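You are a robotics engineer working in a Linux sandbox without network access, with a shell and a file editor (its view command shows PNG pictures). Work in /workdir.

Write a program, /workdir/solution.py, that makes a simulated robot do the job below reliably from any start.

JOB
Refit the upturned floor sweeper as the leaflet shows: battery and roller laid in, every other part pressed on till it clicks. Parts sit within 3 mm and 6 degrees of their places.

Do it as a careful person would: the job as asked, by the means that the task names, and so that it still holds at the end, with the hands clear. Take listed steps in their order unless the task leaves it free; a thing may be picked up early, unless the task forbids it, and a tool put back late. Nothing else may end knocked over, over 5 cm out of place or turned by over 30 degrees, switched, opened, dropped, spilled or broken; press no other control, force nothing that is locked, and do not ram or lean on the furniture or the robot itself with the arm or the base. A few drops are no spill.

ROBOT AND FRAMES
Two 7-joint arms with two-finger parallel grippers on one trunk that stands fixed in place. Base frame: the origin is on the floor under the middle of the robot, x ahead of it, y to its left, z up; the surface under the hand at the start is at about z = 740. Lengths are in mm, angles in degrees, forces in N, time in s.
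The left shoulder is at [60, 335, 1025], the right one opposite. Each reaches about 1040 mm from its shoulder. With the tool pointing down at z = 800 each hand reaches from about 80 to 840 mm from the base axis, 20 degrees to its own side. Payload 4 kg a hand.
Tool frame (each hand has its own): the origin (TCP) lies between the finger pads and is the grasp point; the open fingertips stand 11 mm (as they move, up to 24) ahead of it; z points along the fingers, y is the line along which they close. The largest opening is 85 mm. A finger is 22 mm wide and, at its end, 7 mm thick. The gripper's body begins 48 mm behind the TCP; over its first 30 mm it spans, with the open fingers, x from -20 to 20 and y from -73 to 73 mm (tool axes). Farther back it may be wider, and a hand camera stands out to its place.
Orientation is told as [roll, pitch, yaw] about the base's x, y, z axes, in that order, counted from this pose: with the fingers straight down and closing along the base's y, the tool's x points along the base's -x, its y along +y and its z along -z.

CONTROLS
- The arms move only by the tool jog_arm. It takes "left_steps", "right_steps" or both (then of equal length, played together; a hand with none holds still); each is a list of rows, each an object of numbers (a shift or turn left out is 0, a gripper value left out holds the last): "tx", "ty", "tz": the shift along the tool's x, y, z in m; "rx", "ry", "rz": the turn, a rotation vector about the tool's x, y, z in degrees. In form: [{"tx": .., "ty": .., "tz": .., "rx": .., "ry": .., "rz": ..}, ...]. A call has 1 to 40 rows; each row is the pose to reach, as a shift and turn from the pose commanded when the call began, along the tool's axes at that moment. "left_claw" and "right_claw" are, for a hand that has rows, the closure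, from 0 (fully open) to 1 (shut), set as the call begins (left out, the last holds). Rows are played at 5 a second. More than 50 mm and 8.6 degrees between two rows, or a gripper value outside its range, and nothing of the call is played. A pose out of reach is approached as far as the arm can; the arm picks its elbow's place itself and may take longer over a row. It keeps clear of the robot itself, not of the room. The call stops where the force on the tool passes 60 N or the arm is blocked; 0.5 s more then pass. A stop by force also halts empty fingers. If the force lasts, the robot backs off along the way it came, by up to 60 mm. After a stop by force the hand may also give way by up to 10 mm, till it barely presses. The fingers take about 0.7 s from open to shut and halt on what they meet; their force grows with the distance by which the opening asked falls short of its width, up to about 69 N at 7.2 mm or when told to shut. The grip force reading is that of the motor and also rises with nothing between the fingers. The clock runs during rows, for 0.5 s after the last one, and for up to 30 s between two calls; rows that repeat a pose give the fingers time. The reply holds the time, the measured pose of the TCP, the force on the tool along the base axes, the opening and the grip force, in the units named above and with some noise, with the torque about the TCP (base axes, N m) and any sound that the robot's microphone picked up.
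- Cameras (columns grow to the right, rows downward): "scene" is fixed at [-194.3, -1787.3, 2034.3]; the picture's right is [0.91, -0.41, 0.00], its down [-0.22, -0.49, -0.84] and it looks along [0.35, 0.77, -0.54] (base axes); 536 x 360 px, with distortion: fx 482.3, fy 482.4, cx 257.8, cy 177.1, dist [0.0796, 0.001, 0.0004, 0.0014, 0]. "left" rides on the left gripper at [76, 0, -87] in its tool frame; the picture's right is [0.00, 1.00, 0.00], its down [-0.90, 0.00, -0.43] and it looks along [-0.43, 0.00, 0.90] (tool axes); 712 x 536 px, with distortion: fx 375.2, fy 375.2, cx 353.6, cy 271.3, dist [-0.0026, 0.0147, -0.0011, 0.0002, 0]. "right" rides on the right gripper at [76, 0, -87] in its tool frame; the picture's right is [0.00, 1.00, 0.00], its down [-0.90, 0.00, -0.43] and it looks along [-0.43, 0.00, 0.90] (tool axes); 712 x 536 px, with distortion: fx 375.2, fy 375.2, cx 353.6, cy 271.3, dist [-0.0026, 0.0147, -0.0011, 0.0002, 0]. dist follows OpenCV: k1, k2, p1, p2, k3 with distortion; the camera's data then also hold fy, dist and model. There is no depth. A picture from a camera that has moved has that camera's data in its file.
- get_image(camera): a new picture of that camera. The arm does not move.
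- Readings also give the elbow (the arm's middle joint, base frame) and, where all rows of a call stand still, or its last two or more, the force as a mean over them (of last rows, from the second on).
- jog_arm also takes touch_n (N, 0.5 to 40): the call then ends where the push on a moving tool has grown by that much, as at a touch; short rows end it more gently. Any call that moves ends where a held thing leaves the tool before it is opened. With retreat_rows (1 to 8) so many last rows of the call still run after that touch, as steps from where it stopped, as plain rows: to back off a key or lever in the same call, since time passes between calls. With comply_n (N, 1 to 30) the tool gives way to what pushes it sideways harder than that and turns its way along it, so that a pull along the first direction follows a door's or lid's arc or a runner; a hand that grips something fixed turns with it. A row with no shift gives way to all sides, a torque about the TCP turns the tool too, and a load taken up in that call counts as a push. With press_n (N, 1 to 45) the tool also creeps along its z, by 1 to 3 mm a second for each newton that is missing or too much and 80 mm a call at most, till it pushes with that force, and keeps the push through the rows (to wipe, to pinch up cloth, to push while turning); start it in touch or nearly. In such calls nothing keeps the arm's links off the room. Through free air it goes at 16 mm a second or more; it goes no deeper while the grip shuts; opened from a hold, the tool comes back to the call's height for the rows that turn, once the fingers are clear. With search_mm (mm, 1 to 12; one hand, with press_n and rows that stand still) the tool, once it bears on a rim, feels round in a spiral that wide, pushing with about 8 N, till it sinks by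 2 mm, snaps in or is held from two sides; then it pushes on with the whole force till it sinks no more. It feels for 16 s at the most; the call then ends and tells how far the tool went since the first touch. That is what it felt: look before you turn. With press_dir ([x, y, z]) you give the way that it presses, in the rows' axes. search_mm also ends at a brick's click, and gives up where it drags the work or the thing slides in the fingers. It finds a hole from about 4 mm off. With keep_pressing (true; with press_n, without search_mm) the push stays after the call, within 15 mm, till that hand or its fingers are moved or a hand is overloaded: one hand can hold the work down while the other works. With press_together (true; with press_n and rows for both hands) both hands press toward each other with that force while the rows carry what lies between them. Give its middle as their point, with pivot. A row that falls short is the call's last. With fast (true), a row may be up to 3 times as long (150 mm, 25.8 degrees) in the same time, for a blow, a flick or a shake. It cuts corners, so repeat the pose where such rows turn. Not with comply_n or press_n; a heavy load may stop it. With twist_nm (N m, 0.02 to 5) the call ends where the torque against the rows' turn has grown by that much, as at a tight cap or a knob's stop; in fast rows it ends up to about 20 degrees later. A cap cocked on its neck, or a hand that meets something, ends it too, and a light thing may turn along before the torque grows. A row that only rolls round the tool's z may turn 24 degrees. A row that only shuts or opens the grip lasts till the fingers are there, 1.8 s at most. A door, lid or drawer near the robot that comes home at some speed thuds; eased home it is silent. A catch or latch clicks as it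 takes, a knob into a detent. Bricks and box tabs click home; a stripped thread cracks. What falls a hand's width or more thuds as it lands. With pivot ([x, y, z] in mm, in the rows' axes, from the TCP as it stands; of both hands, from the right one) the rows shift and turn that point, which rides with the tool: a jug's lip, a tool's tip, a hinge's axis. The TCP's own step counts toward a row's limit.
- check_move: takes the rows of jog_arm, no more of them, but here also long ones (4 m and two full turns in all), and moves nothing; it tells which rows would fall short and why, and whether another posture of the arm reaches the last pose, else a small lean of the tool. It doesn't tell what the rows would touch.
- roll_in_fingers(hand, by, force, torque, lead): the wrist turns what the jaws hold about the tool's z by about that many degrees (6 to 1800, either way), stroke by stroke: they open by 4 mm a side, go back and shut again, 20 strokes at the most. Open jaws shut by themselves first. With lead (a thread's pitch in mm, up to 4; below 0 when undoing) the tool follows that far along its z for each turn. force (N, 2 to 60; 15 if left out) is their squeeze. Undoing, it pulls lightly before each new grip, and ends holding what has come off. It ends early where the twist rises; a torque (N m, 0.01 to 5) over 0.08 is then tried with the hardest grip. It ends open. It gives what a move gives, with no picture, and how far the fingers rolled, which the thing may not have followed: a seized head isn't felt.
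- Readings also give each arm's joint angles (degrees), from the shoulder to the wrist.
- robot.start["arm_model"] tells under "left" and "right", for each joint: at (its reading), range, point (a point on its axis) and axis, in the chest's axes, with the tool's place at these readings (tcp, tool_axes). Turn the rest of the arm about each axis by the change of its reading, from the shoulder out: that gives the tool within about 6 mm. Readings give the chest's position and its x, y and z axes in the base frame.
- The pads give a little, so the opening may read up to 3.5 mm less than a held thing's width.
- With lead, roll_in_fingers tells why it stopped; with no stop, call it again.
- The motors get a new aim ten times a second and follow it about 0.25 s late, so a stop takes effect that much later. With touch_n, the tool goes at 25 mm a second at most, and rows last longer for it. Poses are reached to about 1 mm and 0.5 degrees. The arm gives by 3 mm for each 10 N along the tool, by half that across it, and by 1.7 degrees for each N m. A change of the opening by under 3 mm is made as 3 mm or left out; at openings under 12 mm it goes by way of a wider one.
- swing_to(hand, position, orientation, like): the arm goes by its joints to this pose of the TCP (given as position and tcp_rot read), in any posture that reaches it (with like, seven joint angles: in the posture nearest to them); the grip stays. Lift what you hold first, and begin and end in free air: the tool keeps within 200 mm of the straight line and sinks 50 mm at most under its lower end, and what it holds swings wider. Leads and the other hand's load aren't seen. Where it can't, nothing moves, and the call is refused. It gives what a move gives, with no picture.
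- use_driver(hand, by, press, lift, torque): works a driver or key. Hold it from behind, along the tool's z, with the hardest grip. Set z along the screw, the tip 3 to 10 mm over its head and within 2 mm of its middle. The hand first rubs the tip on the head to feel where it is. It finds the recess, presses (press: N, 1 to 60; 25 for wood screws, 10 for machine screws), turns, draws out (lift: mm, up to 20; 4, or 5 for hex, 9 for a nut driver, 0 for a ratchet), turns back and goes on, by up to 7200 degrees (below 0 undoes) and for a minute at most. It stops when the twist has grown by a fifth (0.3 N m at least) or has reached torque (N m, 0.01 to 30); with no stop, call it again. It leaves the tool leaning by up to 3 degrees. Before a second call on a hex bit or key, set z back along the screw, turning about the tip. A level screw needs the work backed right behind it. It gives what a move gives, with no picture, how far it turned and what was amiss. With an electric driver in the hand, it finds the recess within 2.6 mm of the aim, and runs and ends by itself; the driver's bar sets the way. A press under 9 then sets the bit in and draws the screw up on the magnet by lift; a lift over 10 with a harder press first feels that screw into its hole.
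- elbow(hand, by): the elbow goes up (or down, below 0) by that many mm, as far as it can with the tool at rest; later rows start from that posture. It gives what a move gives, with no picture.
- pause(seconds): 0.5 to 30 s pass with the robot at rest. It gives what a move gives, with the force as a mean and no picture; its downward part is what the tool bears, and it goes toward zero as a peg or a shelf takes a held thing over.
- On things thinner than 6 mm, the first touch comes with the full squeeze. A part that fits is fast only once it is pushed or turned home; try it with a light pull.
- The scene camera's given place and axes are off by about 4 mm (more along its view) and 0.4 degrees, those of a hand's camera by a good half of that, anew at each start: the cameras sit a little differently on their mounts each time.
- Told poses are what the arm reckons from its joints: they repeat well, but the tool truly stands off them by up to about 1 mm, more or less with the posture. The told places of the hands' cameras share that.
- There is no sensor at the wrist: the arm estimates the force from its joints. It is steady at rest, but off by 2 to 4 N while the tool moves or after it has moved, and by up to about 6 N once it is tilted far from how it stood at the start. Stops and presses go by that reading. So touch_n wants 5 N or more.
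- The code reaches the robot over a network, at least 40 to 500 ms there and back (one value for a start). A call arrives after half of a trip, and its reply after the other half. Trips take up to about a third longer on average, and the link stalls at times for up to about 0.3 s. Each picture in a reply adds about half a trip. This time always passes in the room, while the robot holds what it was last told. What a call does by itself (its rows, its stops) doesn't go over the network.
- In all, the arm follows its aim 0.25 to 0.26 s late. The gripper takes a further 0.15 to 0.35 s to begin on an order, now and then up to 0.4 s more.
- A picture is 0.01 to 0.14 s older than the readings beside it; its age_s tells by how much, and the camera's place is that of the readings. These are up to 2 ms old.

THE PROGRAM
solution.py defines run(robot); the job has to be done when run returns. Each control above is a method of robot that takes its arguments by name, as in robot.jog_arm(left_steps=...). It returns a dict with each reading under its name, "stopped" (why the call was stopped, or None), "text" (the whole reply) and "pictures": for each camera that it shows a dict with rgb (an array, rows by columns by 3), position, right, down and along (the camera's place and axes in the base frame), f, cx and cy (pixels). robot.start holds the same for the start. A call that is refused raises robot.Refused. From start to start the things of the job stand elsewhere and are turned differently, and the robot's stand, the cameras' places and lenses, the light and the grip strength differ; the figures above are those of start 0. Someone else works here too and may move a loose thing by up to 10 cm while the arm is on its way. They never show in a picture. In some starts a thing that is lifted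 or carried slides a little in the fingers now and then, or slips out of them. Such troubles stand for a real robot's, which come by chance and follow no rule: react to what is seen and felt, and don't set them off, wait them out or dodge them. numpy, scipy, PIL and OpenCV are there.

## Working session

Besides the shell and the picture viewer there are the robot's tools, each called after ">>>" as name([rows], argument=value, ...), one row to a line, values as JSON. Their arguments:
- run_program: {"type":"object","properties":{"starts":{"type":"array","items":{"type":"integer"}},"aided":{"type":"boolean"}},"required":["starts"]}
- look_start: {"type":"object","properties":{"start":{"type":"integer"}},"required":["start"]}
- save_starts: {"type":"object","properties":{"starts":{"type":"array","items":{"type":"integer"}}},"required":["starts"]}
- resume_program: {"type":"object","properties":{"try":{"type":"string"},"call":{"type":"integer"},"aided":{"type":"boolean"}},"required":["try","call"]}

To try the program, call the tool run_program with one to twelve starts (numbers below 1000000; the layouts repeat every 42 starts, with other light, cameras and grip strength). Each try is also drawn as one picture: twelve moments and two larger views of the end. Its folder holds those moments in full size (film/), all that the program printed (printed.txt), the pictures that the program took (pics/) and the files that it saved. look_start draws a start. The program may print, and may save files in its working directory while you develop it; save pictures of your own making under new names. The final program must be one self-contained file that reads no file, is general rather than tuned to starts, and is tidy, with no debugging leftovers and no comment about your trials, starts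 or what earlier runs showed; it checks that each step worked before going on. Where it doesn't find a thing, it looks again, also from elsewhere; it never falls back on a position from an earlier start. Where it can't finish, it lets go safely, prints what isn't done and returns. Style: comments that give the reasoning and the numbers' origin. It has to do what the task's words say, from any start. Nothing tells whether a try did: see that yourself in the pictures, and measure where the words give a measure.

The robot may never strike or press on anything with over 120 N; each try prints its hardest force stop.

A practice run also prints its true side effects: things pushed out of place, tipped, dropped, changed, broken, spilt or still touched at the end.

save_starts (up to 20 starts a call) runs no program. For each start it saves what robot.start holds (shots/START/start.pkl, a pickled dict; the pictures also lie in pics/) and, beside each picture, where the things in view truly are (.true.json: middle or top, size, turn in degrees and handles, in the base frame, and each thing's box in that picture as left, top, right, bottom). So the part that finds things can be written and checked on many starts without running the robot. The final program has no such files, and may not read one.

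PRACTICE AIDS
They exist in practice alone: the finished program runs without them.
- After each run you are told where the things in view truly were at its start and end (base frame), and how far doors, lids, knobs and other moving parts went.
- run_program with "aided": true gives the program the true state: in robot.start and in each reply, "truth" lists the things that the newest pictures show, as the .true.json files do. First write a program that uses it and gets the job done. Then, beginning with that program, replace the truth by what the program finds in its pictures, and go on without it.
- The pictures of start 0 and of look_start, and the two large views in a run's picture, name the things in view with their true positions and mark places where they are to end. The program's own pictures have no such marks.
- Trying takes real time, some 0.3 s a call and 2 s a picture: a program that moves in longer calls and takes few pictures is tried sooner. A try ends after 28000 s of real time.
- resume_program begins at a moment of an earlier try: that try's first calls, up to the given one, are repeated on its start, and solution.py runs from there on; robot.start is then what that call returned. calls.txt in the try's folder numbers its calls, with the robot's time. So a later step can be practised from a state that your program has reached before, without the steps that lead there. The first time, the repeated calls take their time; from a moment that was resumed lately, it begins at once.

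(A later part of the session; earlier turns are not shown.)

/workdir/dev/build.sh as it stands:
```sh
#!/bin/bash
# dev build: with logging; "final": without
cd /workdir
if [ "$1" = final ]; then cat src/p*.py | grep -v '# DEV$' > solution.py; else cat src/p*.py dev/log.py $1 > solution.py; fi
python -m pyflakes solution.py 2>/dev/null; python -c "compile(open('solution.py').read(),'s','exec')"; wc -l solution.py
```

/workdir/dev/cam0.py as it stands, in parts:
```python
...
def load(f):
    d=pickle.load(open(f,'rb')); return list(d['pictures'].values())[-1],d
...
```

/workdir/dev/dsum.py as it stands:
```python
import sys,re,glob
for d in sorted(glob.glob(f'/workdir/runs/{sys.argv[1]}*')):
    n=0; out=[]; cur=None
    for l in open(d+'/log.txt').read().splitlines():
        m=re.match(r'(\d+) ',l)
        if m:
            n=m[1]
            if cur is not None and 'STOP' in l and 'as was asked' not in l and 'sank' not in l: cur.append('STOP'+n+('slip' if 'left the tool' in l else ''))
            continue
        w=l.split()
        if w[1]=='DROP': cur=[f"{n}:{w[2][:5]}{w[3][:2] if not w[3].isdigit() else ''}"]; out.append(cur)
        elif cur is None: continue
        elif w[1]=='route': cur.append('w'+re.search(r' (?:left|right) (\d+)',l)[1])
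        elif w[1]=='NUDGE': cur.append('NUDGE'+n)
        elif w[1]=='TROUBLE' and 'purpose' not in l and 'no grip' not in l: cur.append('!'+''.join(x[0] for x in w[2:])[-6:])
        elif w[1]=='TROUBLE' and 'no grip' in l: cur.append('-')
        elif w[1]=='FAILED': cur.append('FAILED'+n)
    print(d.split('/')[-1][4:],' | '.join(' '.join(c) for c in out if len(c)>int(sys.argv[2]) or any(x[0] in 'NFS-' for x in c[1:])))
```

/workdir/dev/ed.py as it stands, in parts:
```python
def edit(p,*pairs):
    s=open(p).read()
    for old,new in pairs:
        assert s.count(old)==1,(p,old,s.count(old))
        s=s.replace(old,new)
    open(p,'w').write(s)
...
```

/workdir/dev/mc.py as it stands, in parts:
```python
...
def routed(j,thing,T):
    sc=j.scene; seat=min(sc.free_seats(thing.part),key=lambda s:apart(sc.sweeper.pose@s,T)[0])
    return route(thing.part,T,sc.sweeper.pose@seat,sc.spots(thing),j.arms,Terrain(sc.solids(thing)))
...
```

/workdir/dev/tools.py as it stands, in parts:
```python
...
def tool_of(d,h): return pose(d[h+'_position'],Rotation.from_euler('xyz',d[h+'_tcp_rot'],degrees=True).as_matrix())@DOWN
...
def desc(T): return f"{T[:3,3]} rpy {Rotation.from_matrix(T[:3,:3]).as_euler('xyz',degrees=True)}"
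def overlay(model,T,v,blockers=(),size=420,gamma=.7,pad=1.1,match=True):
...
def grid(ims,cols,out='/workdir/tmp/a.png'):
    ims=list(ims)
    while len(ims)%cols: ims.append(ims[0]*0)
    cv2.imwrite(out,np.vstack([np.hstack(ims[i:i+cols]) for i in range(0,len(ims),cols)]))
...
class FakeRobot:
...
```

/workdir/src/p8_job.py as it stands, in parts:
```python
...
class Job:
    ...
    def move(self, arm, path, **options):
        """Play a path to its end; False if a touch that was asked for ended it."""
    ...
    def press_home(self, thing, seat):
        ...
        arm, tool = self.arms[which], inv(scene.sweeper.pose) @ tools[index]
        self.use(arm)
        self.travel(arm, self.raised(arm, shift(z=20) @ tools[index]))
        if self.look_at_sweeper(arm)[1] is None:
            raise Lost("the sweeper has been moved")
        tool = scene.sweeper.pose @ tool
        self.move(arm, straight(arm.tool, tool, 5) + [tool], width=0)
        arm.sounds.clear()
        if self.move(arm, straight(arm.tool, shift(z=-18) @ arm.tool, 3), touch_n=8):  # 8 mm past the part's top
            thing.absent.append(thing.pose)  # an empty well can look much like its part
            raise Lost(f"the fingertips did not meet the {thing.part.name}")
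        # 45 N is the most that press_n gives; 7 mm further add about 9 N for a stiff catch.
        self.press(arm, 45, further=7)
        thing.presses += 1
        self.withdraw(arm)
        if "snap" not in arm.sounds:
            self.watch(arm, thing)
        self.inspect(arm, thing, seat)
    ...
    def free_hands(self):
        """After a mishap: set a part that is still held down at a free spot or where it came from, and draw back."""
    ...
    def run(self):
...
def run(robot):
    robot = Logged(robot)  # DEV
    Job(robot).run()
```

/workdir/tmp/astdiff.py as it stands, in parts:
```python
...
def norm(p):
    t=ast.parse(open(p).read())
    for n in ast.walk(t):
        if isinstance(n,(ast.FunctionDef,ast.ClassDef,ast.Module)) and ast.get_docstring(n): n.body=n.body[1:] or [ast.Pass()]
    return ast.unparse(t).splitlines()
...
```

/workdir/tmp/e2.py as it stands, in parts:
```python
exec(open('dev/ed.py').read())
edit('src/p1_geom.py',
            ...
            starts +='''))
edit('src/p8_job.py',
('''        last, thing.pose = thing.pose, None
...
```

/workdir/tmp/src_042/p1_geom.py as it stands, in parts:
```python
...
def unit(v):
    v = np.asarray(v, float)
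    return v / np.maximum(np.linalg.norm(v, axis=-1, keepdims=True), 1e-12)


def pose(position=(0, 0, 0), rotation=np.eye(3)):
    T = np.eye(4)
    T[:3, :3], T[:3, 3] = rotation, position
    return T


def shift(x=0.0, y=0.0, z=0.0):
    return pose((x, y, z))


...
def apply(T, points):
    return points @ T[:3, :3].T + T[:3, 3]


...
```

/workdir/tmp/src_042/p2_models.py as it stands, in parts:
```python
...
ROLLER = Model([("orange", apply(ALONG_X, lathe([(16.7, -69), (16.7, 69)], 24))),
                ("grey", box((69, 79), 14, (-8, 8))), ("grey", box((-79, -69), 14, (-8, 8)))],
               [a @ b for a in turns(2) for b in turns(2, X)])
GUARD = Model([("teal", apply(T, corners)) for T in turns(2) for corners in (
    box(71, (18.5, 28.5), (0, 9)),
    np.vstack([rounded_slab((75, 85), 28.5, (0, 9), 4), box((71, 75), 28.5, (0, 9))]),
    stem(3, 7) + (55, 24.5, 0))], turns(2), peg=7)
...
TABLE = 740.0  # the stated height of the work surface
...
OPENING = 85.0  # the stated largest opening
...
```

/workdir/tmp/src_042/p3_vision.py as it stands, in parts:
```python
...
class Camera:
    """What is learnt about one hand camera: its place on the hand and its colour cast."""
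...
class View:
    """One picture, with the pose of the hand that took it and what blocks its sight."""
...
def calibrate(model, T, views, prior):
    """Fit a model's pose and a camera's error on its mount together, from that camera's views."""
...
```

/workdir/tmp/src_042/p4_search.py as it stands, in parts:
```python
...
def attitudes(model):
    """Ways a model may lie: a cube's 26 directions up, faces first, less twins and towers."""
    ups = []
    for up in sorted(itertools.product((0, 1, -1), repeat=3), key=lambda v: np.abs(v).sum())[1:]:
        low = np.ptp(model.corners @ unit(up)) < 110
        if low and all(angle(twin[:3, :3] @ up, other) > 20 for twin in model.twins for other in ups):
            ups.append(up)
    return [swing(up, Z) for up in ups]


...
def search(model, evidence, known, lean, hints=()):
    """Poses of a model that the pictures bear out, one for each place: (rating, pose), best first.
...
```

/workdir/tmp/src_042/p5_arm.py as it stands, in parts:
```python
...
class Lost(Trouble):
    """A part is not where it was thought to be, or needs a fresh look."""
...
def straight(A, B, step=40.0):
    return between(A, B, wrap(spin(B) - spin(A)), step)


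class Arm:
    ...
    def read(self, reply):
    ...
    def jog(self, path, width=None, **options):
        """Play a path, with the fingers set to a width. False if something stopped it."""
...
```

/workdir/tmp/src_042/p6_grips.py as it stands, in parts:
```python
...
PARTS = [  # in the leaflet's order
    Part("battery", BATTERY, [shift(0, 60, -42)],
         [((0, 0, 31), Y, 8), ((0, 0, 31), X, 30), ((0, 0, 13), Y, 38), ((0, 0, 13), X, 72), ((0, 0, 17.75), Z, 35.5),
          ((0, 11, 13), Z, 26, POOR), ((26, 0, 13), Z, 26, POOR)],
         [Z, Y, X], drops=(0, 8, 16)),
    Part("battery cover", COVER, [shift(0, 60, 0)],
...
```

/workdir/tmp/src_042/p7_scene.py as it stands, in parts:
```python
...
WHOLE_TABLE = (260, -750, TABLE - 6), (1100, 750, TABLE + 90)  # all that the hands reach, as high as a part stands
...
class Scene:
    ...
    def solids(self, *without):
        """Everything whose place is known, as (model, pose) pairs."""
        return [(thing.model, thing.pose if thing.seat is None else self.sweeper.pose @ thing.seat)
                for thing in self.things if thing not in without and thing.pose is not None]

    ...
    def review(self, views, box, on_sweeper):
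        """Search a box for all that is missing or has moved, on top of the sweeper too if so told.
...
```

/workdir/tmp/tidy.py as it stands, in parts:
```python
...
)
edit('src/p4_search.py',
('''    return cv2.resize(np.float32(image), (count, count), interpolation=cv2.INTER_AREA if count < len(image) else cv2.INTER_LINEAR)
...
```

```bash
cd /workdir && cat >> dev/tools.py <<'E'

def picviews(run):
    """Views of an unlogged run, from its pics folder."""
    import os
    s=int(run.split('start')[1]); st=pickle.load(open(f'/workdir/shots/{s}/start.pkl','rb'))
    cams={h:Camera(st['pictures'][h],tool_of(st,h)) for h in('left','right')}; V={}
    for f in sorted(glob.glob(f'/workdir/runs/{run}/pics/*.png')):
        n,side=os.path.basename(f)[:-4].split('_')
        if side=='scene' or int(n)==0: continue
        p=json.load(open(f[:-4]+'.json')); p={k:(np.array(v) if isinstance(v,list) else v) for k,v in p.items()}; p['rgb']=cv2.imread(f)[...,::-1]
        V[int(n)]=View(p,cams[side],85)
    sv=[View(st['pictures'][h],cams[h],85) for h in cams]+list(V.values())[:12]
    sc=Scene(); sc.calibrate(sv); return V,sc,sv,st
E
python - <<'E'
exec(open('dev/ed.py').read())
edit('src/p4_search.py',
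('''faces first, less twins and towers."""''','''faces first, less twins. A long one may lean, but not stand."""'''),
("np.ptp(model.corners @ unit(up)) < 110","np.ptp(model.corners @ unit(up)) < 150"))
edit('src/p8_job.py',
("""        if self.move(arm, straight(arm.tool, shift(z=-18) @ arm.tool, 3), touch_n=8):  # 8 mm past the part's top
""","""        # They aim 8 mm past the part's top. A stretched arm is so soft that it may fall short without a touch stop.
        end = shift(z=-18) @ arm.tool
        if self.move(arm, straight(arm.tool, end, 3), touch_n=8) and arm.tool[2, 3] < end[2, 3] + 3:
"""))
E
cat > tmp/c37.py <<'E'
exec(open('/workdir/dev/tools.py').read())
def note(*a):
    if a[0]=='found': print(' ',a[1],[ (round(x,2) if np.isscalar(x) else desc(x)) for x in a[2:]])
print({p.name:len(attitudes(p.model)) for p in PARTS})
V,sc,sv,st=picviews('042_start37'); nt=note; note=lambda *a:0; sc.review(sv,WHOLE_TABLE,False); note=nt
for t in sc.parts[:2]: t.seat=t.part.seats[0]
pickle.dump(([t.pose for t in sc.things],sc.mat),open('/workdir/tmp/sc_37.pkl','wb'))
th=sc.parts[2]
for name,ns,box,on in ('around',(115,117,120),None,True),('tour',(124,126,128,130,133,135,138,141,143,145,147,150),WHOLE_TABLE,False),('sweeper',(152,155,158),0,True):
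    th.pose=None; p=np.r_[(sc.sweeper.pose[:2,3] if box==0 else (430,100)),TABLE+40]; t0=time.time()
    sc.review([V[n] for n in ns],box or (p-(240,240,46),p+(240,240,98)),on)
    print(name,None if th.pose is None else desc(th.pose),time.time()-t0)
    if th.pose is not None: T=th.pose
grid([overlay(ROLLER,T,V[n],sc.solids(th),size=330) for n in (115,117,120,130)],4)
pickle.dump(T,open('/workdir/tmp/T37.pkl','wb'))
E
OMP_NUM_THREADS=1 python tmp/c37.py
```

```text
{'battery': 14, 'battery cover': 14, 'roller': 7, 'roller guard': 11, 'drive unit': 14, 'ball castor': 5, 'side brush': 14}
  roller [np.float64(0.68), '[413.15  84.24 806.6 ] rpy [ 15.34 -49.72 -59.12]', np.float64(0.36), '[530.61 -33.22 804.73] rpy [ 12.39  -0.13 -88.35]']
around [413.15  84.24 806.59] rpy [ 15.31 -49.72 -59.11] 6.84801459312439
  roller [np.float64(0.6), '[413.74  83.5  807.27] rpy [-41.24 -50.43 -58.51]']
  roller [np.float64(0.7), '[413.58  83.74 806.89] rpy [ 13.79 -50.19 -58.7 ]']
tour [413.58  83.74 806.89] rpy [ 13.79 -50.19 -58.7 ] 14.41444206237793
  roller [np.float64(0.61), '[413.35  86.42 806.35] rpy [ 15.36 -49.53 -59.42]', np.float64(0.34), '[528.13 -32.04 802.03] rpy [ -0.     0.01 -88.24]']
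  roller [np.float64(0.61), '[413.36  86.4  806.39] rpy [ 15.   -49.53 -59.41]', np.float64(0.34), '[528.11 -32.09 802.25] rpy [ -1.77   0.28 -88.26]']
sweeper [413.36  86.4  806.39] rpy [ 15.   -49.53 -59.41] 12.558391809463501
```

View /workdir/tmp/a.png

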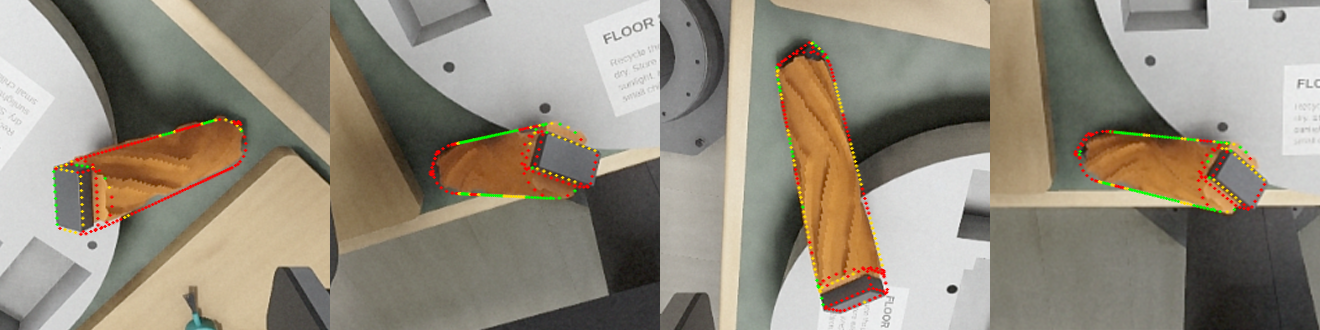

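```bash
cd /workdir && cat > tmp/c37b.py <<'E'
import sys; sys.argv=sys.argv[:1]
exec(open('/workdir/dev/mc.py').read())
r=FakeRobot(); r.start=pickle.load(open('/workdir/shots/37/start.pkl','rb')); j=Job(r)
P,mat=pickle.load(open('/workdir/tmp/sc_37.pkl','rb'))
for t,T in zip(j.scene.things,P): t.pose=T
j.scene.mat=mat
for t in j.scene.parts[:2]: t.seat=t.part.seats[0]
thing=j.scene.parts[2]; T=pickle.load(open('/workdir/tmp/T37.pkl','rb'))
for n in range(3):
    thing.pose=T; leg=routed(j,thing,T)
    if not leg: print('NONE'); break
    arm,grip,width,goal=leg; print(arm.side,width,'grip at',grip[:3,3].round(),'axis',grip[:3,2].round(2),'tool z',(T@grip)[:3,2].round(2),'->',goal[:3,3].round(),(goal@grip)[:3,2].round(2)); T=goal
    if T[2,3]>800: break
E
OMP_NUM_THREADS=1 python tmp/c37b.py
```

```text
right 33.4 grip at [ 0.  0. 22.] axis [-0. -0. -1.] tool z [ 0.6  -0.5  -0.63] -> [528. -33. 813.] [-0.  0. -1.]
```

```bash
cd /workdir && cat > dev/x_drop3.py <<'E'


# experiment: the two long parts are dropped again and again at the sweeper's rim
_move, _fit_in = Job.move, Job.fit_in
_dropped, _rng = [], np.random.default_rng()
def _mv(self, arm, path, **options):
    thing = arm.held
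    if thing and _dropped.count(id(thing)) < 4 and len(path) > 6 and not options:
        r = np.array([np.linalg.norm((apply(T @ arm.hold, thing.model.middle) - self.scene.sweeper.pose[:3, 3])[:2]) for T in path])
        gap = np.flatnonzero((r > 135) & (r < 215))
        gap = gap[gap > 1]
        if len(gap):
            _dropped.append(id(thing))
            k = int(np.clip(_rng.choice(gap), 2, len(path) - 1))
            _move(self, arm, path[:k - 1])
            arm.jog(path[k - 1:k + 2], width=min(OPENING, arm.width + 25))
            thing.pose = path[k] @ arm.hold; arm.held = None
            note("DROP", thing.part.name, int(k), len(path), thing.pose)
            raise Lost("dropped on purpose")
    return _move(self, arm, path, **options)
def _fi(self, thing):
    if thing.model not in (ROLLER, GUARD):
        return
    try:
        _fit_in(self, thing)
    except Trouble as t:
        note("FAILED", t); _print("FAILED", t, "at call", self.robot._n)
        self.free_hands()
Job.move, Job.fit_in = _mv, _fi
_print = print
def print(*a):
    if not a[0].startswith("Planning"): _print(*a)
E
cat >> dev/log.py <<'E'
_print0 = print
def print(*a):
    if not str(a[0]).startswith("Planning"): _print0(*a)
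E
dev/build.sh dev/x_drop3.py
```

```text
2168 solution.py
```

>>> run_program(starts=[74,75,76,77,78,79,80,81,82,83,264,265], aided=true)

```text
start 74: the program ran to its end; ended at 1029 s after 318 calls; force stops 0; side effects: none; picture: runs/045_start74/film.png
truly, at the start (base frame, mm): floor sweeper middle [681.0, -26.0, 775.0], turned -90.0 degrees; battery pack middle [774.0, 220.0, 776.0], turned -93.0 degrees; brush roller middle [563.0, 473.0, 757.0], turned 3.0 degrees; battery cover middle [777.0, -273.0, 761.0], turned -84.0 degrees; roller guard middle [646.0, -389.0, 759.0], turned 6.0 degrees; drive unit middle [566.0, 231.0, 788.0], turned -3.0 degrees; side brush middle [682.0, 225.0, 759.0], turned -93.0 degrees; drive unit middle [571.0, -295.0, 788.0], turned 6.0 degrees; side brush middle [686.0, -283.0, 759.0], turned -84.0 degrees; ball castor middle [881.0, 367.0, 759.0], turned -5.0 degrees; roller board middle [673.0, 260.0, 749.0], turned -93.0 degrees
truly, at the end (base frame, mm): floor sweeper middle [684.0, -41.0, 775.0], turned -91.0 degrees; battery pack middle [774.0, 221.0, 776.0], turned -93.0 degrees; brush roller middle [801.0, 104.0, 757.0], turned -31.0 degrees; battery cover middle [777.0, -273.0, 761.0], turned -84.0 degrees; roller guard middle [670.0, -40.0, 812.0], turned 89.0 degrees; drive unit middle [566.0, 231.0, 788.0], turned -3.0 degrees; side brush middle [682.0, 225.0, 759.0], turned -93.0 degrees; drive unit middle [571.0, -295.0, 788.0], turned 6.0 degrees; side brush middle [681.0, -276.0, 759.0], turned -33.0 degrees; ball castor middle [881.0, 367.0, 759.0], turned -5.0 degrees
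FAILED the roller would not go into its place at call 222

start 75: the program ran to its end; ended at 570 s after 207 calls; force stops 0; side effects: none; picture: runs/045_start75/film.png
truly, at the start (base frame, mm): floor sweeper middle [578.0, 28.0, 775.0], turned -88.0 degrees; battery pack middle [672.0, 266.0, 776.0], turned -90.0 degrees; brush roller middle [452.0, 390.0, 775.0], turned 46.0 degrees; battery cover middle [690.0, -235.0, 761.0], turned -87.0 degrees; roller guard middle [554.0, -344.0, 759.0], turned 3.0 degrees; drive unit middle [443.0, 244.0, 779.0], turned 140.0 degrees; side brush middle [579.0, 265.0, 759.0], turned -90.0 degrees; drive unit middle [483.0, -246.0, 788.0], turned 3.0 degrees; side brush middle [598.0, -240.0, 759.0], turned -87.0 degrees; ball castor middle [789.0, 368.0, 757.0], turned 31.0 degrees; roller board middle [569.0, 300.0, 749.0], turned -90.0 degrees; guard board middle [590.0, -280.0, 749.0], turned -87.0 degrees; sweeper leaflet middle [888.0, -4.0, 873.0], turned -99.0 degrees
truly, at the end (base frame, mm): floor sweeper middle [578.0, 28.0, 775.0], turned -88.0 degrees; battery pack middle [672.0, 266.0, 776.0], turned -90.0 degrees; brush roller middle [564.0, 27.0, 802.0], turned -88.0 degrees; battery cover middle [690.0, -235.0, 761.0], turned -87.0 degrees; roller guard middle [564.0, 27.0, 812.0], turned 92.0 degrees; drive unit middle [443.0, 244.0, 779.0], turned 140.0 degrees; side brush middle [579.0, 265.0, 759.0], turned -90.0 degrees; drive unit middle [482.0, -248.0, 788.0], turned 3.0 degrees; side brush middle [598.0, -240.0, 759.0], turned -87.0 degrees; ball castor middle [789.0, 368.0, 757.0], turned 31.0 degrees; roller board middle [569.0, 300.0, 749.0], turned -90.0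 degrees; guard board middle [590.0, -281.0, 749.0], turned -87.0 degrees

start 76: the program ran to its end; ended at 718 s after 236 calls; force stops 0; side effects: none; picture: runs/045_start76/film.png
truly, at the start (base frame, mm): floor sweeper middle [525.0, 12.0, 775.0], turned -89.0 degrees; battery pack middle [627.0, 258.0, 776.0], turned -93.0 degrees; brush roller middle [484.0, 363.0, 775.0], turned -3.0 degrees; battery cover middle [652.0, -225.0, 761.0], turned -90.0 degrees; roller guard middle [510.0, -326.0, 759.0], turned 0.0 degrees; drive unit middle [385.0, 258.0, 779.0], turned -167.0 degrees; side brush middle [535.0, 263.0, 759.0], turned -93.0 degrees; drive unit middle [445.0, -223.0, 788.0], turned 0.0 degrees; side brush middle [561.0, -224.0, 759.0], turned -90.0 degrees; ball castor middle [629.0, 355.0, 763.0], turned -93.0 degrees; roller board middle [526.0, 298.0, 749.0], turned -93.0 degrees; guard board middle [550.0, -264.0, 749.0], turned -90.0 degrees; sweeper leaflet middle [821.0, 96.0, 873.0], turned -90.0 degrees
truly, at the end (base frame, mm): floor sweeper middle [525.0, 13.0, 775.0], turned -89.0 degrees; battery pack middle [627.0, 258.0, 776.0], turned -93.0 degrees; brush roller middle [511.0, 13.0, 802.0], turned -89.0 degrees; battery cover middle [652.0, -225.0, 761.0], turned -90.0 degrees; roller guard middle [511.0, 13.0, 812.0], turned 91.0 degrees; drive unit middle [385.0, 258.0, 779.0], turned -166.0 degrees; side brush middle [534.0, 261.0, 759.0], turned -103.0 degrees; drive unit middle [445.0, -223.0, 788.0], turned 0.0 degrees; side brush middle [562.0, -223.0, 759.0], turned -87.0 degrees; ball castor middle [629.0, 355.0, 763.0], turned -93.0 degrees; roller board middle [526.0, 298.0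, 749.0], turned -93.0 degrees; guard board middle [550.0, -264.0, 749.0], turned -90.0 degrees

start 77: the program ran to its end; ended at 644 s after 233 calls; force stops 0; side effects: none; picture: runs/045_start77/film.png
truly, at the start (base frame, mm): floor sweeper middle [512.0, 60.0, 775.0], turned -88.0 degrees; battery pack middle [633.0, 325.0, 776.0], turned -90.0 degrees; brush roller middle [465.0, 452.0, 775.0], turned -166.0 degrees; battery cover middle [625.0, -173.0, 761.0], turned -90.0 degrees; roller guard middle [483.0, -274.0, 759.0], turned 0.0 degrees; drive unit middle [396.0, 278.0, 779.0], turned -140.0 degrees; side brush middle [541.0, 325.0, 759.0], turned -90.0 degrees; drive unit middle [418.0, -172.0, 788.0], turned 0.0 degrees; side brush middle [534.0, -172.0, 759.0], turned -90.0 degrees; ball castor middle [745.0, 425.0, 757.0], turned -108.0 degrees; roller board middle [530.0, 360.0, 749.0], turned -90.0 degrees; guard board middle [523.0, -212.0, 749.0], turned -90.0 degrees; sweeper leaflet middle [822.0, 8.0, 873.0], turned -87.0 degrees
truly, at the end (base frame, mm): floor sweeper middle [511.0, 60.0, 775.0], turned -88.0 degrees; battery pack middle [633.0, 325.0, 776.0], turned -90.0 degrees; brush roller middle [497.0, 60.0, 802.0], turned -88.0 degrees; battery cover middle [626.0, -173.0, 761.0], turned -91.0 degrees; roller guard middle [497.0, 60.0, 812.0], turned 92.0 degrees; drive unit middle [396.0, 278.0, 779.0], turned -131.0 degrees; side brush middle [541.0, 325.0, 759.0], turned -90.0 degrees; drive unit middle [416.0, -172.0, 788.0], turned -2.0 degrees; side brush middle [535.0, -173.0, 759.0], turned -94.0 degrees; ball castor middle [745.0, 425.0, 757.0], turned -108.0 degrees; roller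 board middle [530.0, 360.0, 749.0], turned -90.0 degrees; guard board middle [523.0, -212.0, 749.0], turned -90.0 degrees

start 78: the program ran to its end; ended at 753 s after 242 calls; force stops 0; side effects: none; picture: runs/045_start78/film.png
truly, at the start (base frame, mm): floor sweeper middle [611.0, -47.0, 775.0], turned -92.0 degrees; battery pack middle [683.0, 225.0, 776.0], turned -90.0 degrees; brush roller middle [463.0, 355.0, 775.0], turned -118.0 degrees; battery cover middle [682.0, -294.0, 761.0], turned -93.0 degrees; roller guard middle [534.0, -388.0, 759.0], turned -3.0 degrees; drive unit middle [441.0, 192.0, 779.0], turned -130.0 degrees; side brush middle [591.0, 225.0, 759.0], turned -90.0 degrees; drive unit middle [494.0, -289.0, 779.0], turned -8.0 degrees; side brush middle [590.0, -289.0, 759.0], turned -93.0 degrees; ball castor middle [782.0, 399.0, 757.0], turned -36.0 degrees; roller board middle [580.0, 260.0, 749.0], turned -90.0 degrees; guard board middle [578.0, -328.0, 749.0], turned -93.0 degrees; sweeper leaflet middle [886.0, -53.0, 873.0], turned -90.0 degrees
truly, at the end (base frame, mm): floor sweeper middle [611.0, -47.0, 775.0], turned -92.0 degrees; battery pack middle [683.0, 225.0, 776.0], turned -90.0 degrees; brush roller middle [598.0, -46.0, 802.0], turned -92.0 degrees; battery cover middle [682.0, -294.0, 761.0], turned -93.0 degrees; roller guard middle [597.0, -46.0, 812.0], turned 88.0 degrees; side brush middle [582.0, 235.0, 759.0], turned -8.0 degrees; drive unit middle [493.0, -289.0, 779.0], turned -8.0 degrees; side brush middle [590.0, -290.0, 759.0], turned -92.0 degrees; ball castor middle [782.0, 399.0, 757.0], turned -36.0 degrees; guard board middle [578.0, -328.0, 749.0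], turned -93.0 degrees; roller board middle [580.0, 260.0, 749.0], turned -90.0 degrees

start 79: the program ran to its end; ended at 742 s after 223 calls; force stops 0; side effects: none; picture: runs/045_start79/film.png
truly, at the start (base frame, mm): floor sweeper middle [542.0, -32.0, 775.0], turned -88.0 degrees; battery pack middle [613.0, 223.0, 776.0], turned -91.0 degrees; brush roller middle [463.0, 373.0, 772.0], turned 91.0 degrees; battery cover middle [642.0, -279.0, 761.0], turned -89.0 degrees; roller guard middle [501.0, -382.0, 759.0], turned 1.0 degrees; drive unit middle [378.0, 333.0, 779.0], turned 164.0 degrees; side brush middle [520.0, 224.0, 759.0], turned -91.0 degrees; drive unit middle [620.0, -406.0, 779.0], turned -117.0 degrees; side brush middle [551.0, -280.0, 759.0], turned -89.0 degrees; ball castor middle [611.0, 320.0, 763.0], turned -91.0 degrees; roller board middle [510.0, 259.0, 749.0], turned -91.0 degrees; guard board middle [541.0, -320.0, 749.0], turned -89.0 degrees; sweeper leaflet middle [846.0, -56.0, 873.0], turned -100.0 degrees
truly, at the end (base frame, mm): floor sweeper middle [520.0, -34.0, 775.0], turned -87.0 degrees; brush roller middle [506.0, -35.0, 802.0], turned -87.0 degrees; battery cover middle [642.0, -279.0, 761.0], turned -89.0 degrees; roller guard middle [506.0, -34.0, 812.0], turned 93.0 degrees; drive unit middle [378.0, 333.0, 779.0], turned 155.0 degrees; side brush middle [520.0, 224.0, 759.0], turned -91.0 degrees; drive unit middle [620.0, -406.0, 779.0], turned -118.0 degrees; side brush middle [551.0, -280.0, 759.0], turned -89.0 degrees; guard board middle [541.0, -320.0, 749.0], turned -89.0 degrees; roller board middle [510.0, 259.0, 749.0], turned -91.0 degrees

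start 80: the program ran to its end; ended at 1236 s after 361 calls; force stops 0; side effects: none; picture: runs/045_start80/film.png
truly, at the start (base frame, mm): floor sweeper middle [586.0, 23.0, 775.0], turned -96.0 degrees; battery pack middle [671.0, 283.0, 776.0], turned -88.0 degrees; brush roller middle [476.0, 418.0, 773.0], turned 119.0 degrees; battery cover middle [682.0, -230.0, 761.0], turned -90.0 degrees; roller guard middle [540.0, -332.0, 759.0], turned 0.0 degrees; drive unit middle [463.0, 274.0, 788.0], turned 2.0 degrees; side brush middle [578.0, 279.0, 759.0], turned -88.0 degrees; drive unit middle [475.0, -230.0, 788.0], turned 0.0 degrees; side brush middle [591.0, -230.0, 759.0], turned -90.0 degrees; ball castor middle [663.0, 380.0, 763.0], turned -88.0 degrees; roller board middle [566.0, 313.0, 749.0], turned -88.0 degrees; guard board middle [580.0, -270.0, 749.0], turned -90.0 degrees
truly, at the end (base frame, mm): floor sweeper middle [586.0, 23.0, 775.0], turned -96.0 degrees; battery pack middle [671.0, 283.0, 776.0], turned -88.0 degrees; brush roller middle [572.0, 193.0, 757.0], turned 5.0 degrees; battery cover middle [682.0, -230.0, 761.0], turned -90.0 degrees; roller guard middle [572.0, 24.0, 812.0], turned 84.0 degrees; drive unit middle [463.0, 274.0, 788.0], turned 2.0 degrees; side brush middle [578.0, 279.0, 759.0], turned -88.0 degrees; drive unit middle [475.0, -230.0, 788.0], turned 0.0 degrees; side brush middle [586.0, -221.0, 759.0], turned -36.0 degrees; roller board middle [566.0, 313.0, 749.0], turned -87.0 degrees; guard board middle [580.0, -270.0, 749.0], turned -90.0 degrees
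FAILED the roller would not go into its place at call 205

start 81: the program ran to its end; ended at 874 s after 287 calls; force stops 0; side effects: none; picture: runs/045_start81/film.png
truly, at the start (base frame, mm): floor sweeper middle [535.0, 55.0, 775.0], turned -88.0 degrees; battery pack middle [633.0, 325.0, 776.0], turned -90.0 degrees; brush roller middle [451.0, 435.0, 775.0], turned -163.0 degrees; battery cover middle [631.0, -183.0, 761.0], turned -88.0 degrees; roller guard middle [492.0, -289.0, 759.0], turned 2.0 degrees; drive unit middle [402.0, 284.0, 779.0], turned -139.0 degrees; side brush middle [541.0, 325.0, 759.0], turned -90.0 degrees; drive unit middle [392.0, -198.0, 779.0], turned 152.0 degrees; side brush middle [539.0, -185.0, 759.0], turned -88.0 degrees; ball castor middle [630.0, 422.0, 763.0], turned -90.0 degrees; roller board middle [530.0, 360.0, 749.0], turned -90.0 degrees; guard board middle [530.0, -226.0, 749.0], turned -88.0 degrees; sweeper leaflet middle [839.0, 170.0, 873.0], turned -95.0 degrees
truly, at the end (base frame, mm): floor sweeper middle [535.0, 55.0, 775.0], turned -88.0 degrees; battery pack middle [632.0, 327.0, 776.0], turned -90.0 degrees; brush roller middle [521.0, 55.0, 802.0], turned -88.0 degrees; battery cover middle [631.0, -183.0, 761.0], turned -88.0 degrees; roller guard middle [521.0, 54.0, 812.0], turned -88.0 degrees; drive unit middle [401.0, 286.0, 779.0], turned -149.0 degrees; side brush middle [538.0, 333.0, 759.0], turned -68.0 degrees; drive unit middle [393.0, -198.0, 779.0], turned 136.0 degrees; side brush middle [538.0, -184.0, 759.0], turned -80.0 degrees; ball castor middle [629.0, 424.0, 763.0], turned -90.0 degrees; roller board middle [529.0, 363.0, 749.0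], turned -90.0 degrees; guard board middle [530.0, -226.0, 749.0], turned -88.0 degrees

start 82: the program ran to its end; ended at 631 s after 219 calls; force stops 0; side effects: none; picture: runs/045_start82/film.png
truly, at the start (base frame, mm): floor sweeper middle [532.0, -39.0, 775.0], turned -95.0 degrees; battery pack middle [617.0, 214.0, 776.0], turned -97.0 degrees; brush roller middle [516.0, 332.0, 775.0], turned 149.0 degrees; battery cover middle [632.0, -280.0, 761.0], turned -90.0 degrees; roller guard middle [548.0, -433.0, 756.0], turned -30.0 degrees; drive unit middle [396.0, 230.0, 779.0], turned -123.0 degrees; side brush middle [525.0, 225.0, 759.0], turned -97.0 degrees; drive unit middle [425.0, -280.0, 788.0], turned 0.0 degrees; side brush middle [541.0, -280.0, 759.0], turned -90.0 degrees; ball castor middle [625.0, 311.0, 763.0], turned -97.0 degrees; guard board middle [530.0, -320.0, 749.0], turned -90.0 degrees; roller board middle [519.0, 261.0, 749.0], turned -97.0 degrees; sweeper leaflet middle [848.0, -19.0, 873.0], turned -80.0 degrees
truly, at the end (base frame, mm): floor sweeper middle [531.0, -39.0, 775.0], turned -95.0 degrees; battery pack middle [617.0, 214.0, 776.0], turned -96.0 degrees; brush roller middle [517.0, -37.0, 802.0], turned -94.0 degrees; battery cover middle [632.0, -280.0, 761.0], turned -90.0 degrees; roller guard middle [517.0, -37.0, 812.0], turned -95.0 degrees; drive unit middle [396.0, 230.0, 779.0], turned -122.0 degrees; side brush middle [525.0, 221.0, 759.0], turned -114.0 degrees; drive unit middle [425.0, -280.0, 788.0], turned 0.0 degrees; side brush middle [540.0, -279.0, 759.0], turned -83.0 degrees; ball castor middle [625.0, 311.0, 763.0], turned -97.0 degrees; guard board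 middle [530.0, -320.0, 749.0], turned -90.0 degrees; roller board middle [519.0, 261.0, 749.0], turned -97.0 degrees
truly, parts that move: pizza box right front ear turns from 90 (shut) to 0 (open) degrees: -0 at the start, -0 to -0 on the way, -0 at the end

start 83: the program ran to its end; ended at 595 s after 221 calls; force stops 0; side effects: none; picture: runs/045_start83/film.png
truly, at the start (base frame, mm): floor sweeper middle [606.0, -41.0, 775.0], turned -93.0 degrees; battery pack middle [665.0, 232.0, 776.0], turned -91.0 degrees; brush roller middle [559.0, 383.0, 772.0], turned -125.0 degrees; battery cover middle [700.0, -280.0, 761.0], turned -88.0 degrees; roller guard middle [563.0, -388.0, 759.0], turned 2.0 degrees; drive unit middle [421.0, 212.0, 779.0], turned -118.0 degrees; side brush middle [572.0, 234.0, 759.0], turned -91.0 degrees; drive unit middle [494.0, -289.0, 788.0], turned 2.0 degrees; side brush middle [609.0, -284.0, 759.0], turned -88.0 degrees; ball castor middle [664.0, 329.0, 763.0], turned -91.0 degrees; roller board middle [562.0, 269.0, 749.0], turned -91.0 degrees; guard board middle [600.0, -324.0, 749.0], turned -88.0 degrees
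truly, at the end (base frame, mm): floor sweeper middle [606.0, -40.0, 775.0], turned -93.0 degrees; battery pack middle [665.0, 232.0, 776.0], turned -91.0 degrees; brush roller middle [592.0, -39.0, 802.0], turned -93.0 degrees; battery cover middle [700.0, -280.0, 761.0], turned -88.0 degrees; roller guard middle [592.0, -40.0, 812.0], turned 87.0 degrees; side brush middle [572.0, 233.0, 759.0], turned -100.0 degrees; drive unit middle [494.0, -289.0, 788.0], turned 2.0 degrees; side brush middle [610.0, -287.0, 759.0], turned -99.0 degrees; ball castor middle [664.0, 329.0, 763.0], turned -91.0 degrees; guard board middle [600.0, -324.0, 749.0], turned -88.0 degrees; roller board middle [562.0, 269.0, 749.0], turned -91.0 degrees

start 264: the program ran to its end; ended at 709 s after 242 calls; force stops 0; side effects: none; picture: runs/045_start264/film.png
truly, at the start (base frame, mm): floor sweeper middle [522.0, 13.0, 775.0], turned -94.0 degrees; battery pack middle [623.0, 283.0, 776.0], turned -88.0 degrees; brush roller middle [531.0, 422.0, 773.0], turned -56.0 degrees; battery cover middle [647.0, -244.0, 761.0], turned -94.0 degrees; roller guard middle [445.0, -383.0, 754.0], turned -39.0 degrees; drive unit middle [415.0, 275.0, 788.0], turned 2.0 degrees; side brush middle [531.0, 280.0, 759.0], turned -88.0 degrees; drive unit middle [663.0, -365.0, 779.0], turned -54.0 degrees; side brush middle [555.0, -237.0, 759.0], turned -94.0 degrees; ball castor middle [616.0, 380.0, 763.0], turned -88.0 degrees; guard board middle [542.0, -276.0, 749.0], turned -94.0 degrees; roller board middle [519.0, 314.0, 749.0], turned -88.0 degrees
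truly, at the end (base frame, mm): floor sweeper middle [522.0, 13.0, 775.0], turned -94.0 degrees; battery pack middle [623.0, 283.0, 776.0], turned -88.0 degrees; brush roller middle [508.0, 13.0, 802.0], turned -94.0 degrees; battery cover middle [646.0, -244.0, 761.0], turned -94.0 degrees; roller guard middle [508.0, 14.0, 812.0], turned -94.0 degrees; drive unit middle [415.0, 275.0, 788.0], turned 2.0 degrees; side brush middle [530.0, 275.0, 759.0], turned -110.0 degrees; drive unit middle [663.0, -365.0, 779.0], turned -55.0 degrees; side brush middle [555.0, -239.0, 759.0], turned -108.0 degrees; ball castor middle [616.0, 380.0, 763.0], turned -88.0 degrees; roller board middle [519.0, 314.0, 749.0], turned -88.0 degrees; guard board middle [542.0, -276.0, 749.0], turned -94.0 degrees

start 265: the program ran to its end; ended at 607 s after 212 calls; force stops 0; side effects: none; picture: runs/045_start265/film.png
truly, at the start (base frame, mm): floor sweeper middle [535.0, -15.0, 775.0], turned -90.0 degrees; battery pack middle [621.0, 228.0, 776.0], turned -91.0 degrees; brush roller middle [363.0, 466.0, 757.0], turned -142.0 degrees; battery cover middle [627.0, -275.0, 761.0], turned -86.0 degrees; roller guard middle [492.0, -386.0, 759.0], turned 4.0 degrees; drive unit middle [374.0, 258.0, 779.0], turned 147.0 degrees; side brush middle [528.0, 230.0, 759.0], turned -91.0 degrees; drive unit middle [644.0, -387.0, 779.0], turned -59.0 degrees; side brush middle [536.0, -281.0, 759.0], turned -86.0 degrees; ball castor middle [586.0, 423.0, 757.0], turned 101.0 degrees; roller board middle [518.0, 265.0, 749.0], turned -91.0 degrees; guard board middle [528.0, -321.0, 749.0], turned -86.0 degrees; sweeper leaflet middle [837.0, -6.0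, 873.0], turned -94.0 degrees
truly, at the end (base frame, mm): floor sweeper middle [535.0, -15.0, 775.0], turned -90.0 degrees; battery pack middle [621.0, 228.0, 776.0], turned -91.0 degrees; brush roller middle [521.0, -14.0, 802.0], turned -89.0 degrees; battery cover middle [627.0, -275.0, 761.0], turned -86.0 degrees; roller guard middle [521.0, -15.0, 812.0], turned 90.0 degrees; drive unit middle [374.0, 258.0, 779.0], turned 148.0 degrees; side brush middle [525.0, 239.0, 759.0], turned -36.0 degrees; drive unit middle [644.0, -387.0, 779.0], turned -63.0 degrees; side brush middle [536.0, -281.0, 759.0], turned -86.0 degrees; ball castor middle [586.0, 423.0, 757.0], turned 101.0 degrees; guard board middle [528.0, -321.0, 749.0], turned -86.0 degrees; roller board middle [518.0, 265.0, 749.0], turned -91.0 degrees
```

```bash
cd /workdir && python dev/dsum.py 045 3 | cut -c1-900; cat runs/045*/log.txt | grep -c DROP
```

```text
start264 85:rolle w33 w57 STOP123slip !gsootf w57 | 173:rollegu w10 !ghblto w57 !ghblto w57
start265 
start74 60:rolle NUDGE69 - - - - - - - - - - - - - - - - - - - - - - FAILED222 w57
start75 
start76 84:rolle w33 !otwttr w33
start77 
start78 69:rolle w33 STOP85slip !rsootf w33 w33 w57
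start79 69:rolle NUDGE78 - w33 | 184:rollegu w57 STOP203slip !gsootf
start80 35:rolle - - - - - - - - - - - - - - - - - - - - - - - - FAILED205 w57 | 214:rollegu w57 !rglotp w10 !rglotp w10 !ghblto w57 !ghblto w57 | 302:rollegu w57 !rglotp w57 !rglotp w57 !ghblto w57
start81 51:rolle NUDGE61 - w33 | 194:rollegu w14 !rglotp w14 w57 !rglotp w57 !rglotp w57 w57 !ghblto w57
start82 
start83 
89
```

```bash
cd /workdir && grep -nE "found roller |NUDGE|DROP" runs/045_start74/log.txt | sed -n 1,12p | cut -c1-170; grep -nE "found roller |NUDGE|DROP" runs/045_start80/log.txt | sed -n 1,5p | cut -c1-170; python - <<'E'
import pickle,cv2,numpy as np,glob,re
ims=[]
for run,lo in ('045_start74',75),('045_start80',38):
    ns=sorted(int(re.search(r'v(\d+)',f.split('/')[-1])[1]) for f in glob.glob(f'/workdir/runs/{run}/v*.pkl'))
    ns=[n for n in ns if n>=lo][:3]
    ims.append(np.hstack([pickle.load(open(f'/workdir/runs/{run}/v{n}.pkl','rb'))[1]['rgb'][...,::-1] for n in ns]))
cv2.imwrite('/workdir/tmp/a.png',cv2.resize(np.vstack(ims),None,fx=.65,fy=.65,interpolation=cv2.INTER_AREA))
E
```

```text
30:# found roller guard 0.85 <[645.9, -388.7, 757.9] [-0.1, -0.4, -174.1]>
31:# found roller 0.84 <[561.9, 474.1, 757.6] [-29.2, -0.2, -176.5]>
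50:# DROP roller 12 21 <[637.9, 135.0, 848.3] [-175.2, 8.8, -58.7]>
62:# found roller 0.75 <[631.3, 176.1, 784.9] [44.5, -21.7, 128.2]> 0.31 <[674.4, -39.8, 803.7] [0.8, -0.1, -91.0]>
87:# DROP roller 15 25 <[703.6, 110.5, 843.1] [-0.6, -9.6, -52.3]>
98:# found roller 0.74 <[762.5, 108.1, 756.5] [1.5, 0.4, -25.6]> 0.27 <[667.8, -39.1, 801.9] [-3.0, -1.4, -91.6]>
100:# NUDGE <[660.3, 136.1, 771.1] [-160.7, -10.8, -91.8]> [50.0, 0.0, 0.0]
115:# found roller 0.75 <[800.7, 104.5, 756.9] [0.7, 0.7, -30.7]> 0.35 <[672.7, -39.1, 803.0] [8.9, -0.2, -91.0]>
125:# found roller 0.76 <[800.5, 104.5, 756.7] [-0.0, 0.0, -30.9]> 0.55 <[679.4, -20.5, 828.6] [15.5, -5.5, -88.4]>
135:# found roller 0.77 <[800.5, 104.5, 756.5] [0.4, -0.3, 149.2]> 0.50 <[678.8, -14.9, 827.2] [-28.4, -3.9, -89.1]>
145:# found roller 0.77 <[800.6, 104.5, 756.8] [0.3, -0.2, 149.2]> 0.49 <[678.8, -14.8, 827.0] [-24.9, -3.3, -89.4]>
155:# found roller 0.76 <[800.5, 104.5, 756.7] [0.0, -0.0, 149.2]> 0.51 <[681.8, -19.4, 833.6] [-11.3, 6.4, -94.2]>
30:# found roller guard 0.84 <[539.7, -332.2, 759.2] [0.2, -0.4, 0.1]>
31:# found roller 0.64 <[477.0, 415.2, 773.4] [130.4, 13.6, 118.9]>
51:# DROP roller 21 35 <[538.7, 158.8, 840.2] [-3.4, -3.5, -22.1]>
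62:# found roller 0.73 <[572.6, 192.7, 756.3] [28.2, 0.0, -175.0]> 0.12 <[573.4, 23.6, 818.0] [-0.0, -0.0, -98.3]>
72:# found roller 0.73 <[572.5, 192.8, 756.3] [27.7, 0.0, -175.0]> 0.28 <[571.6, 26.3, 801.9] [0.0, -0.0, -96.1]>
```

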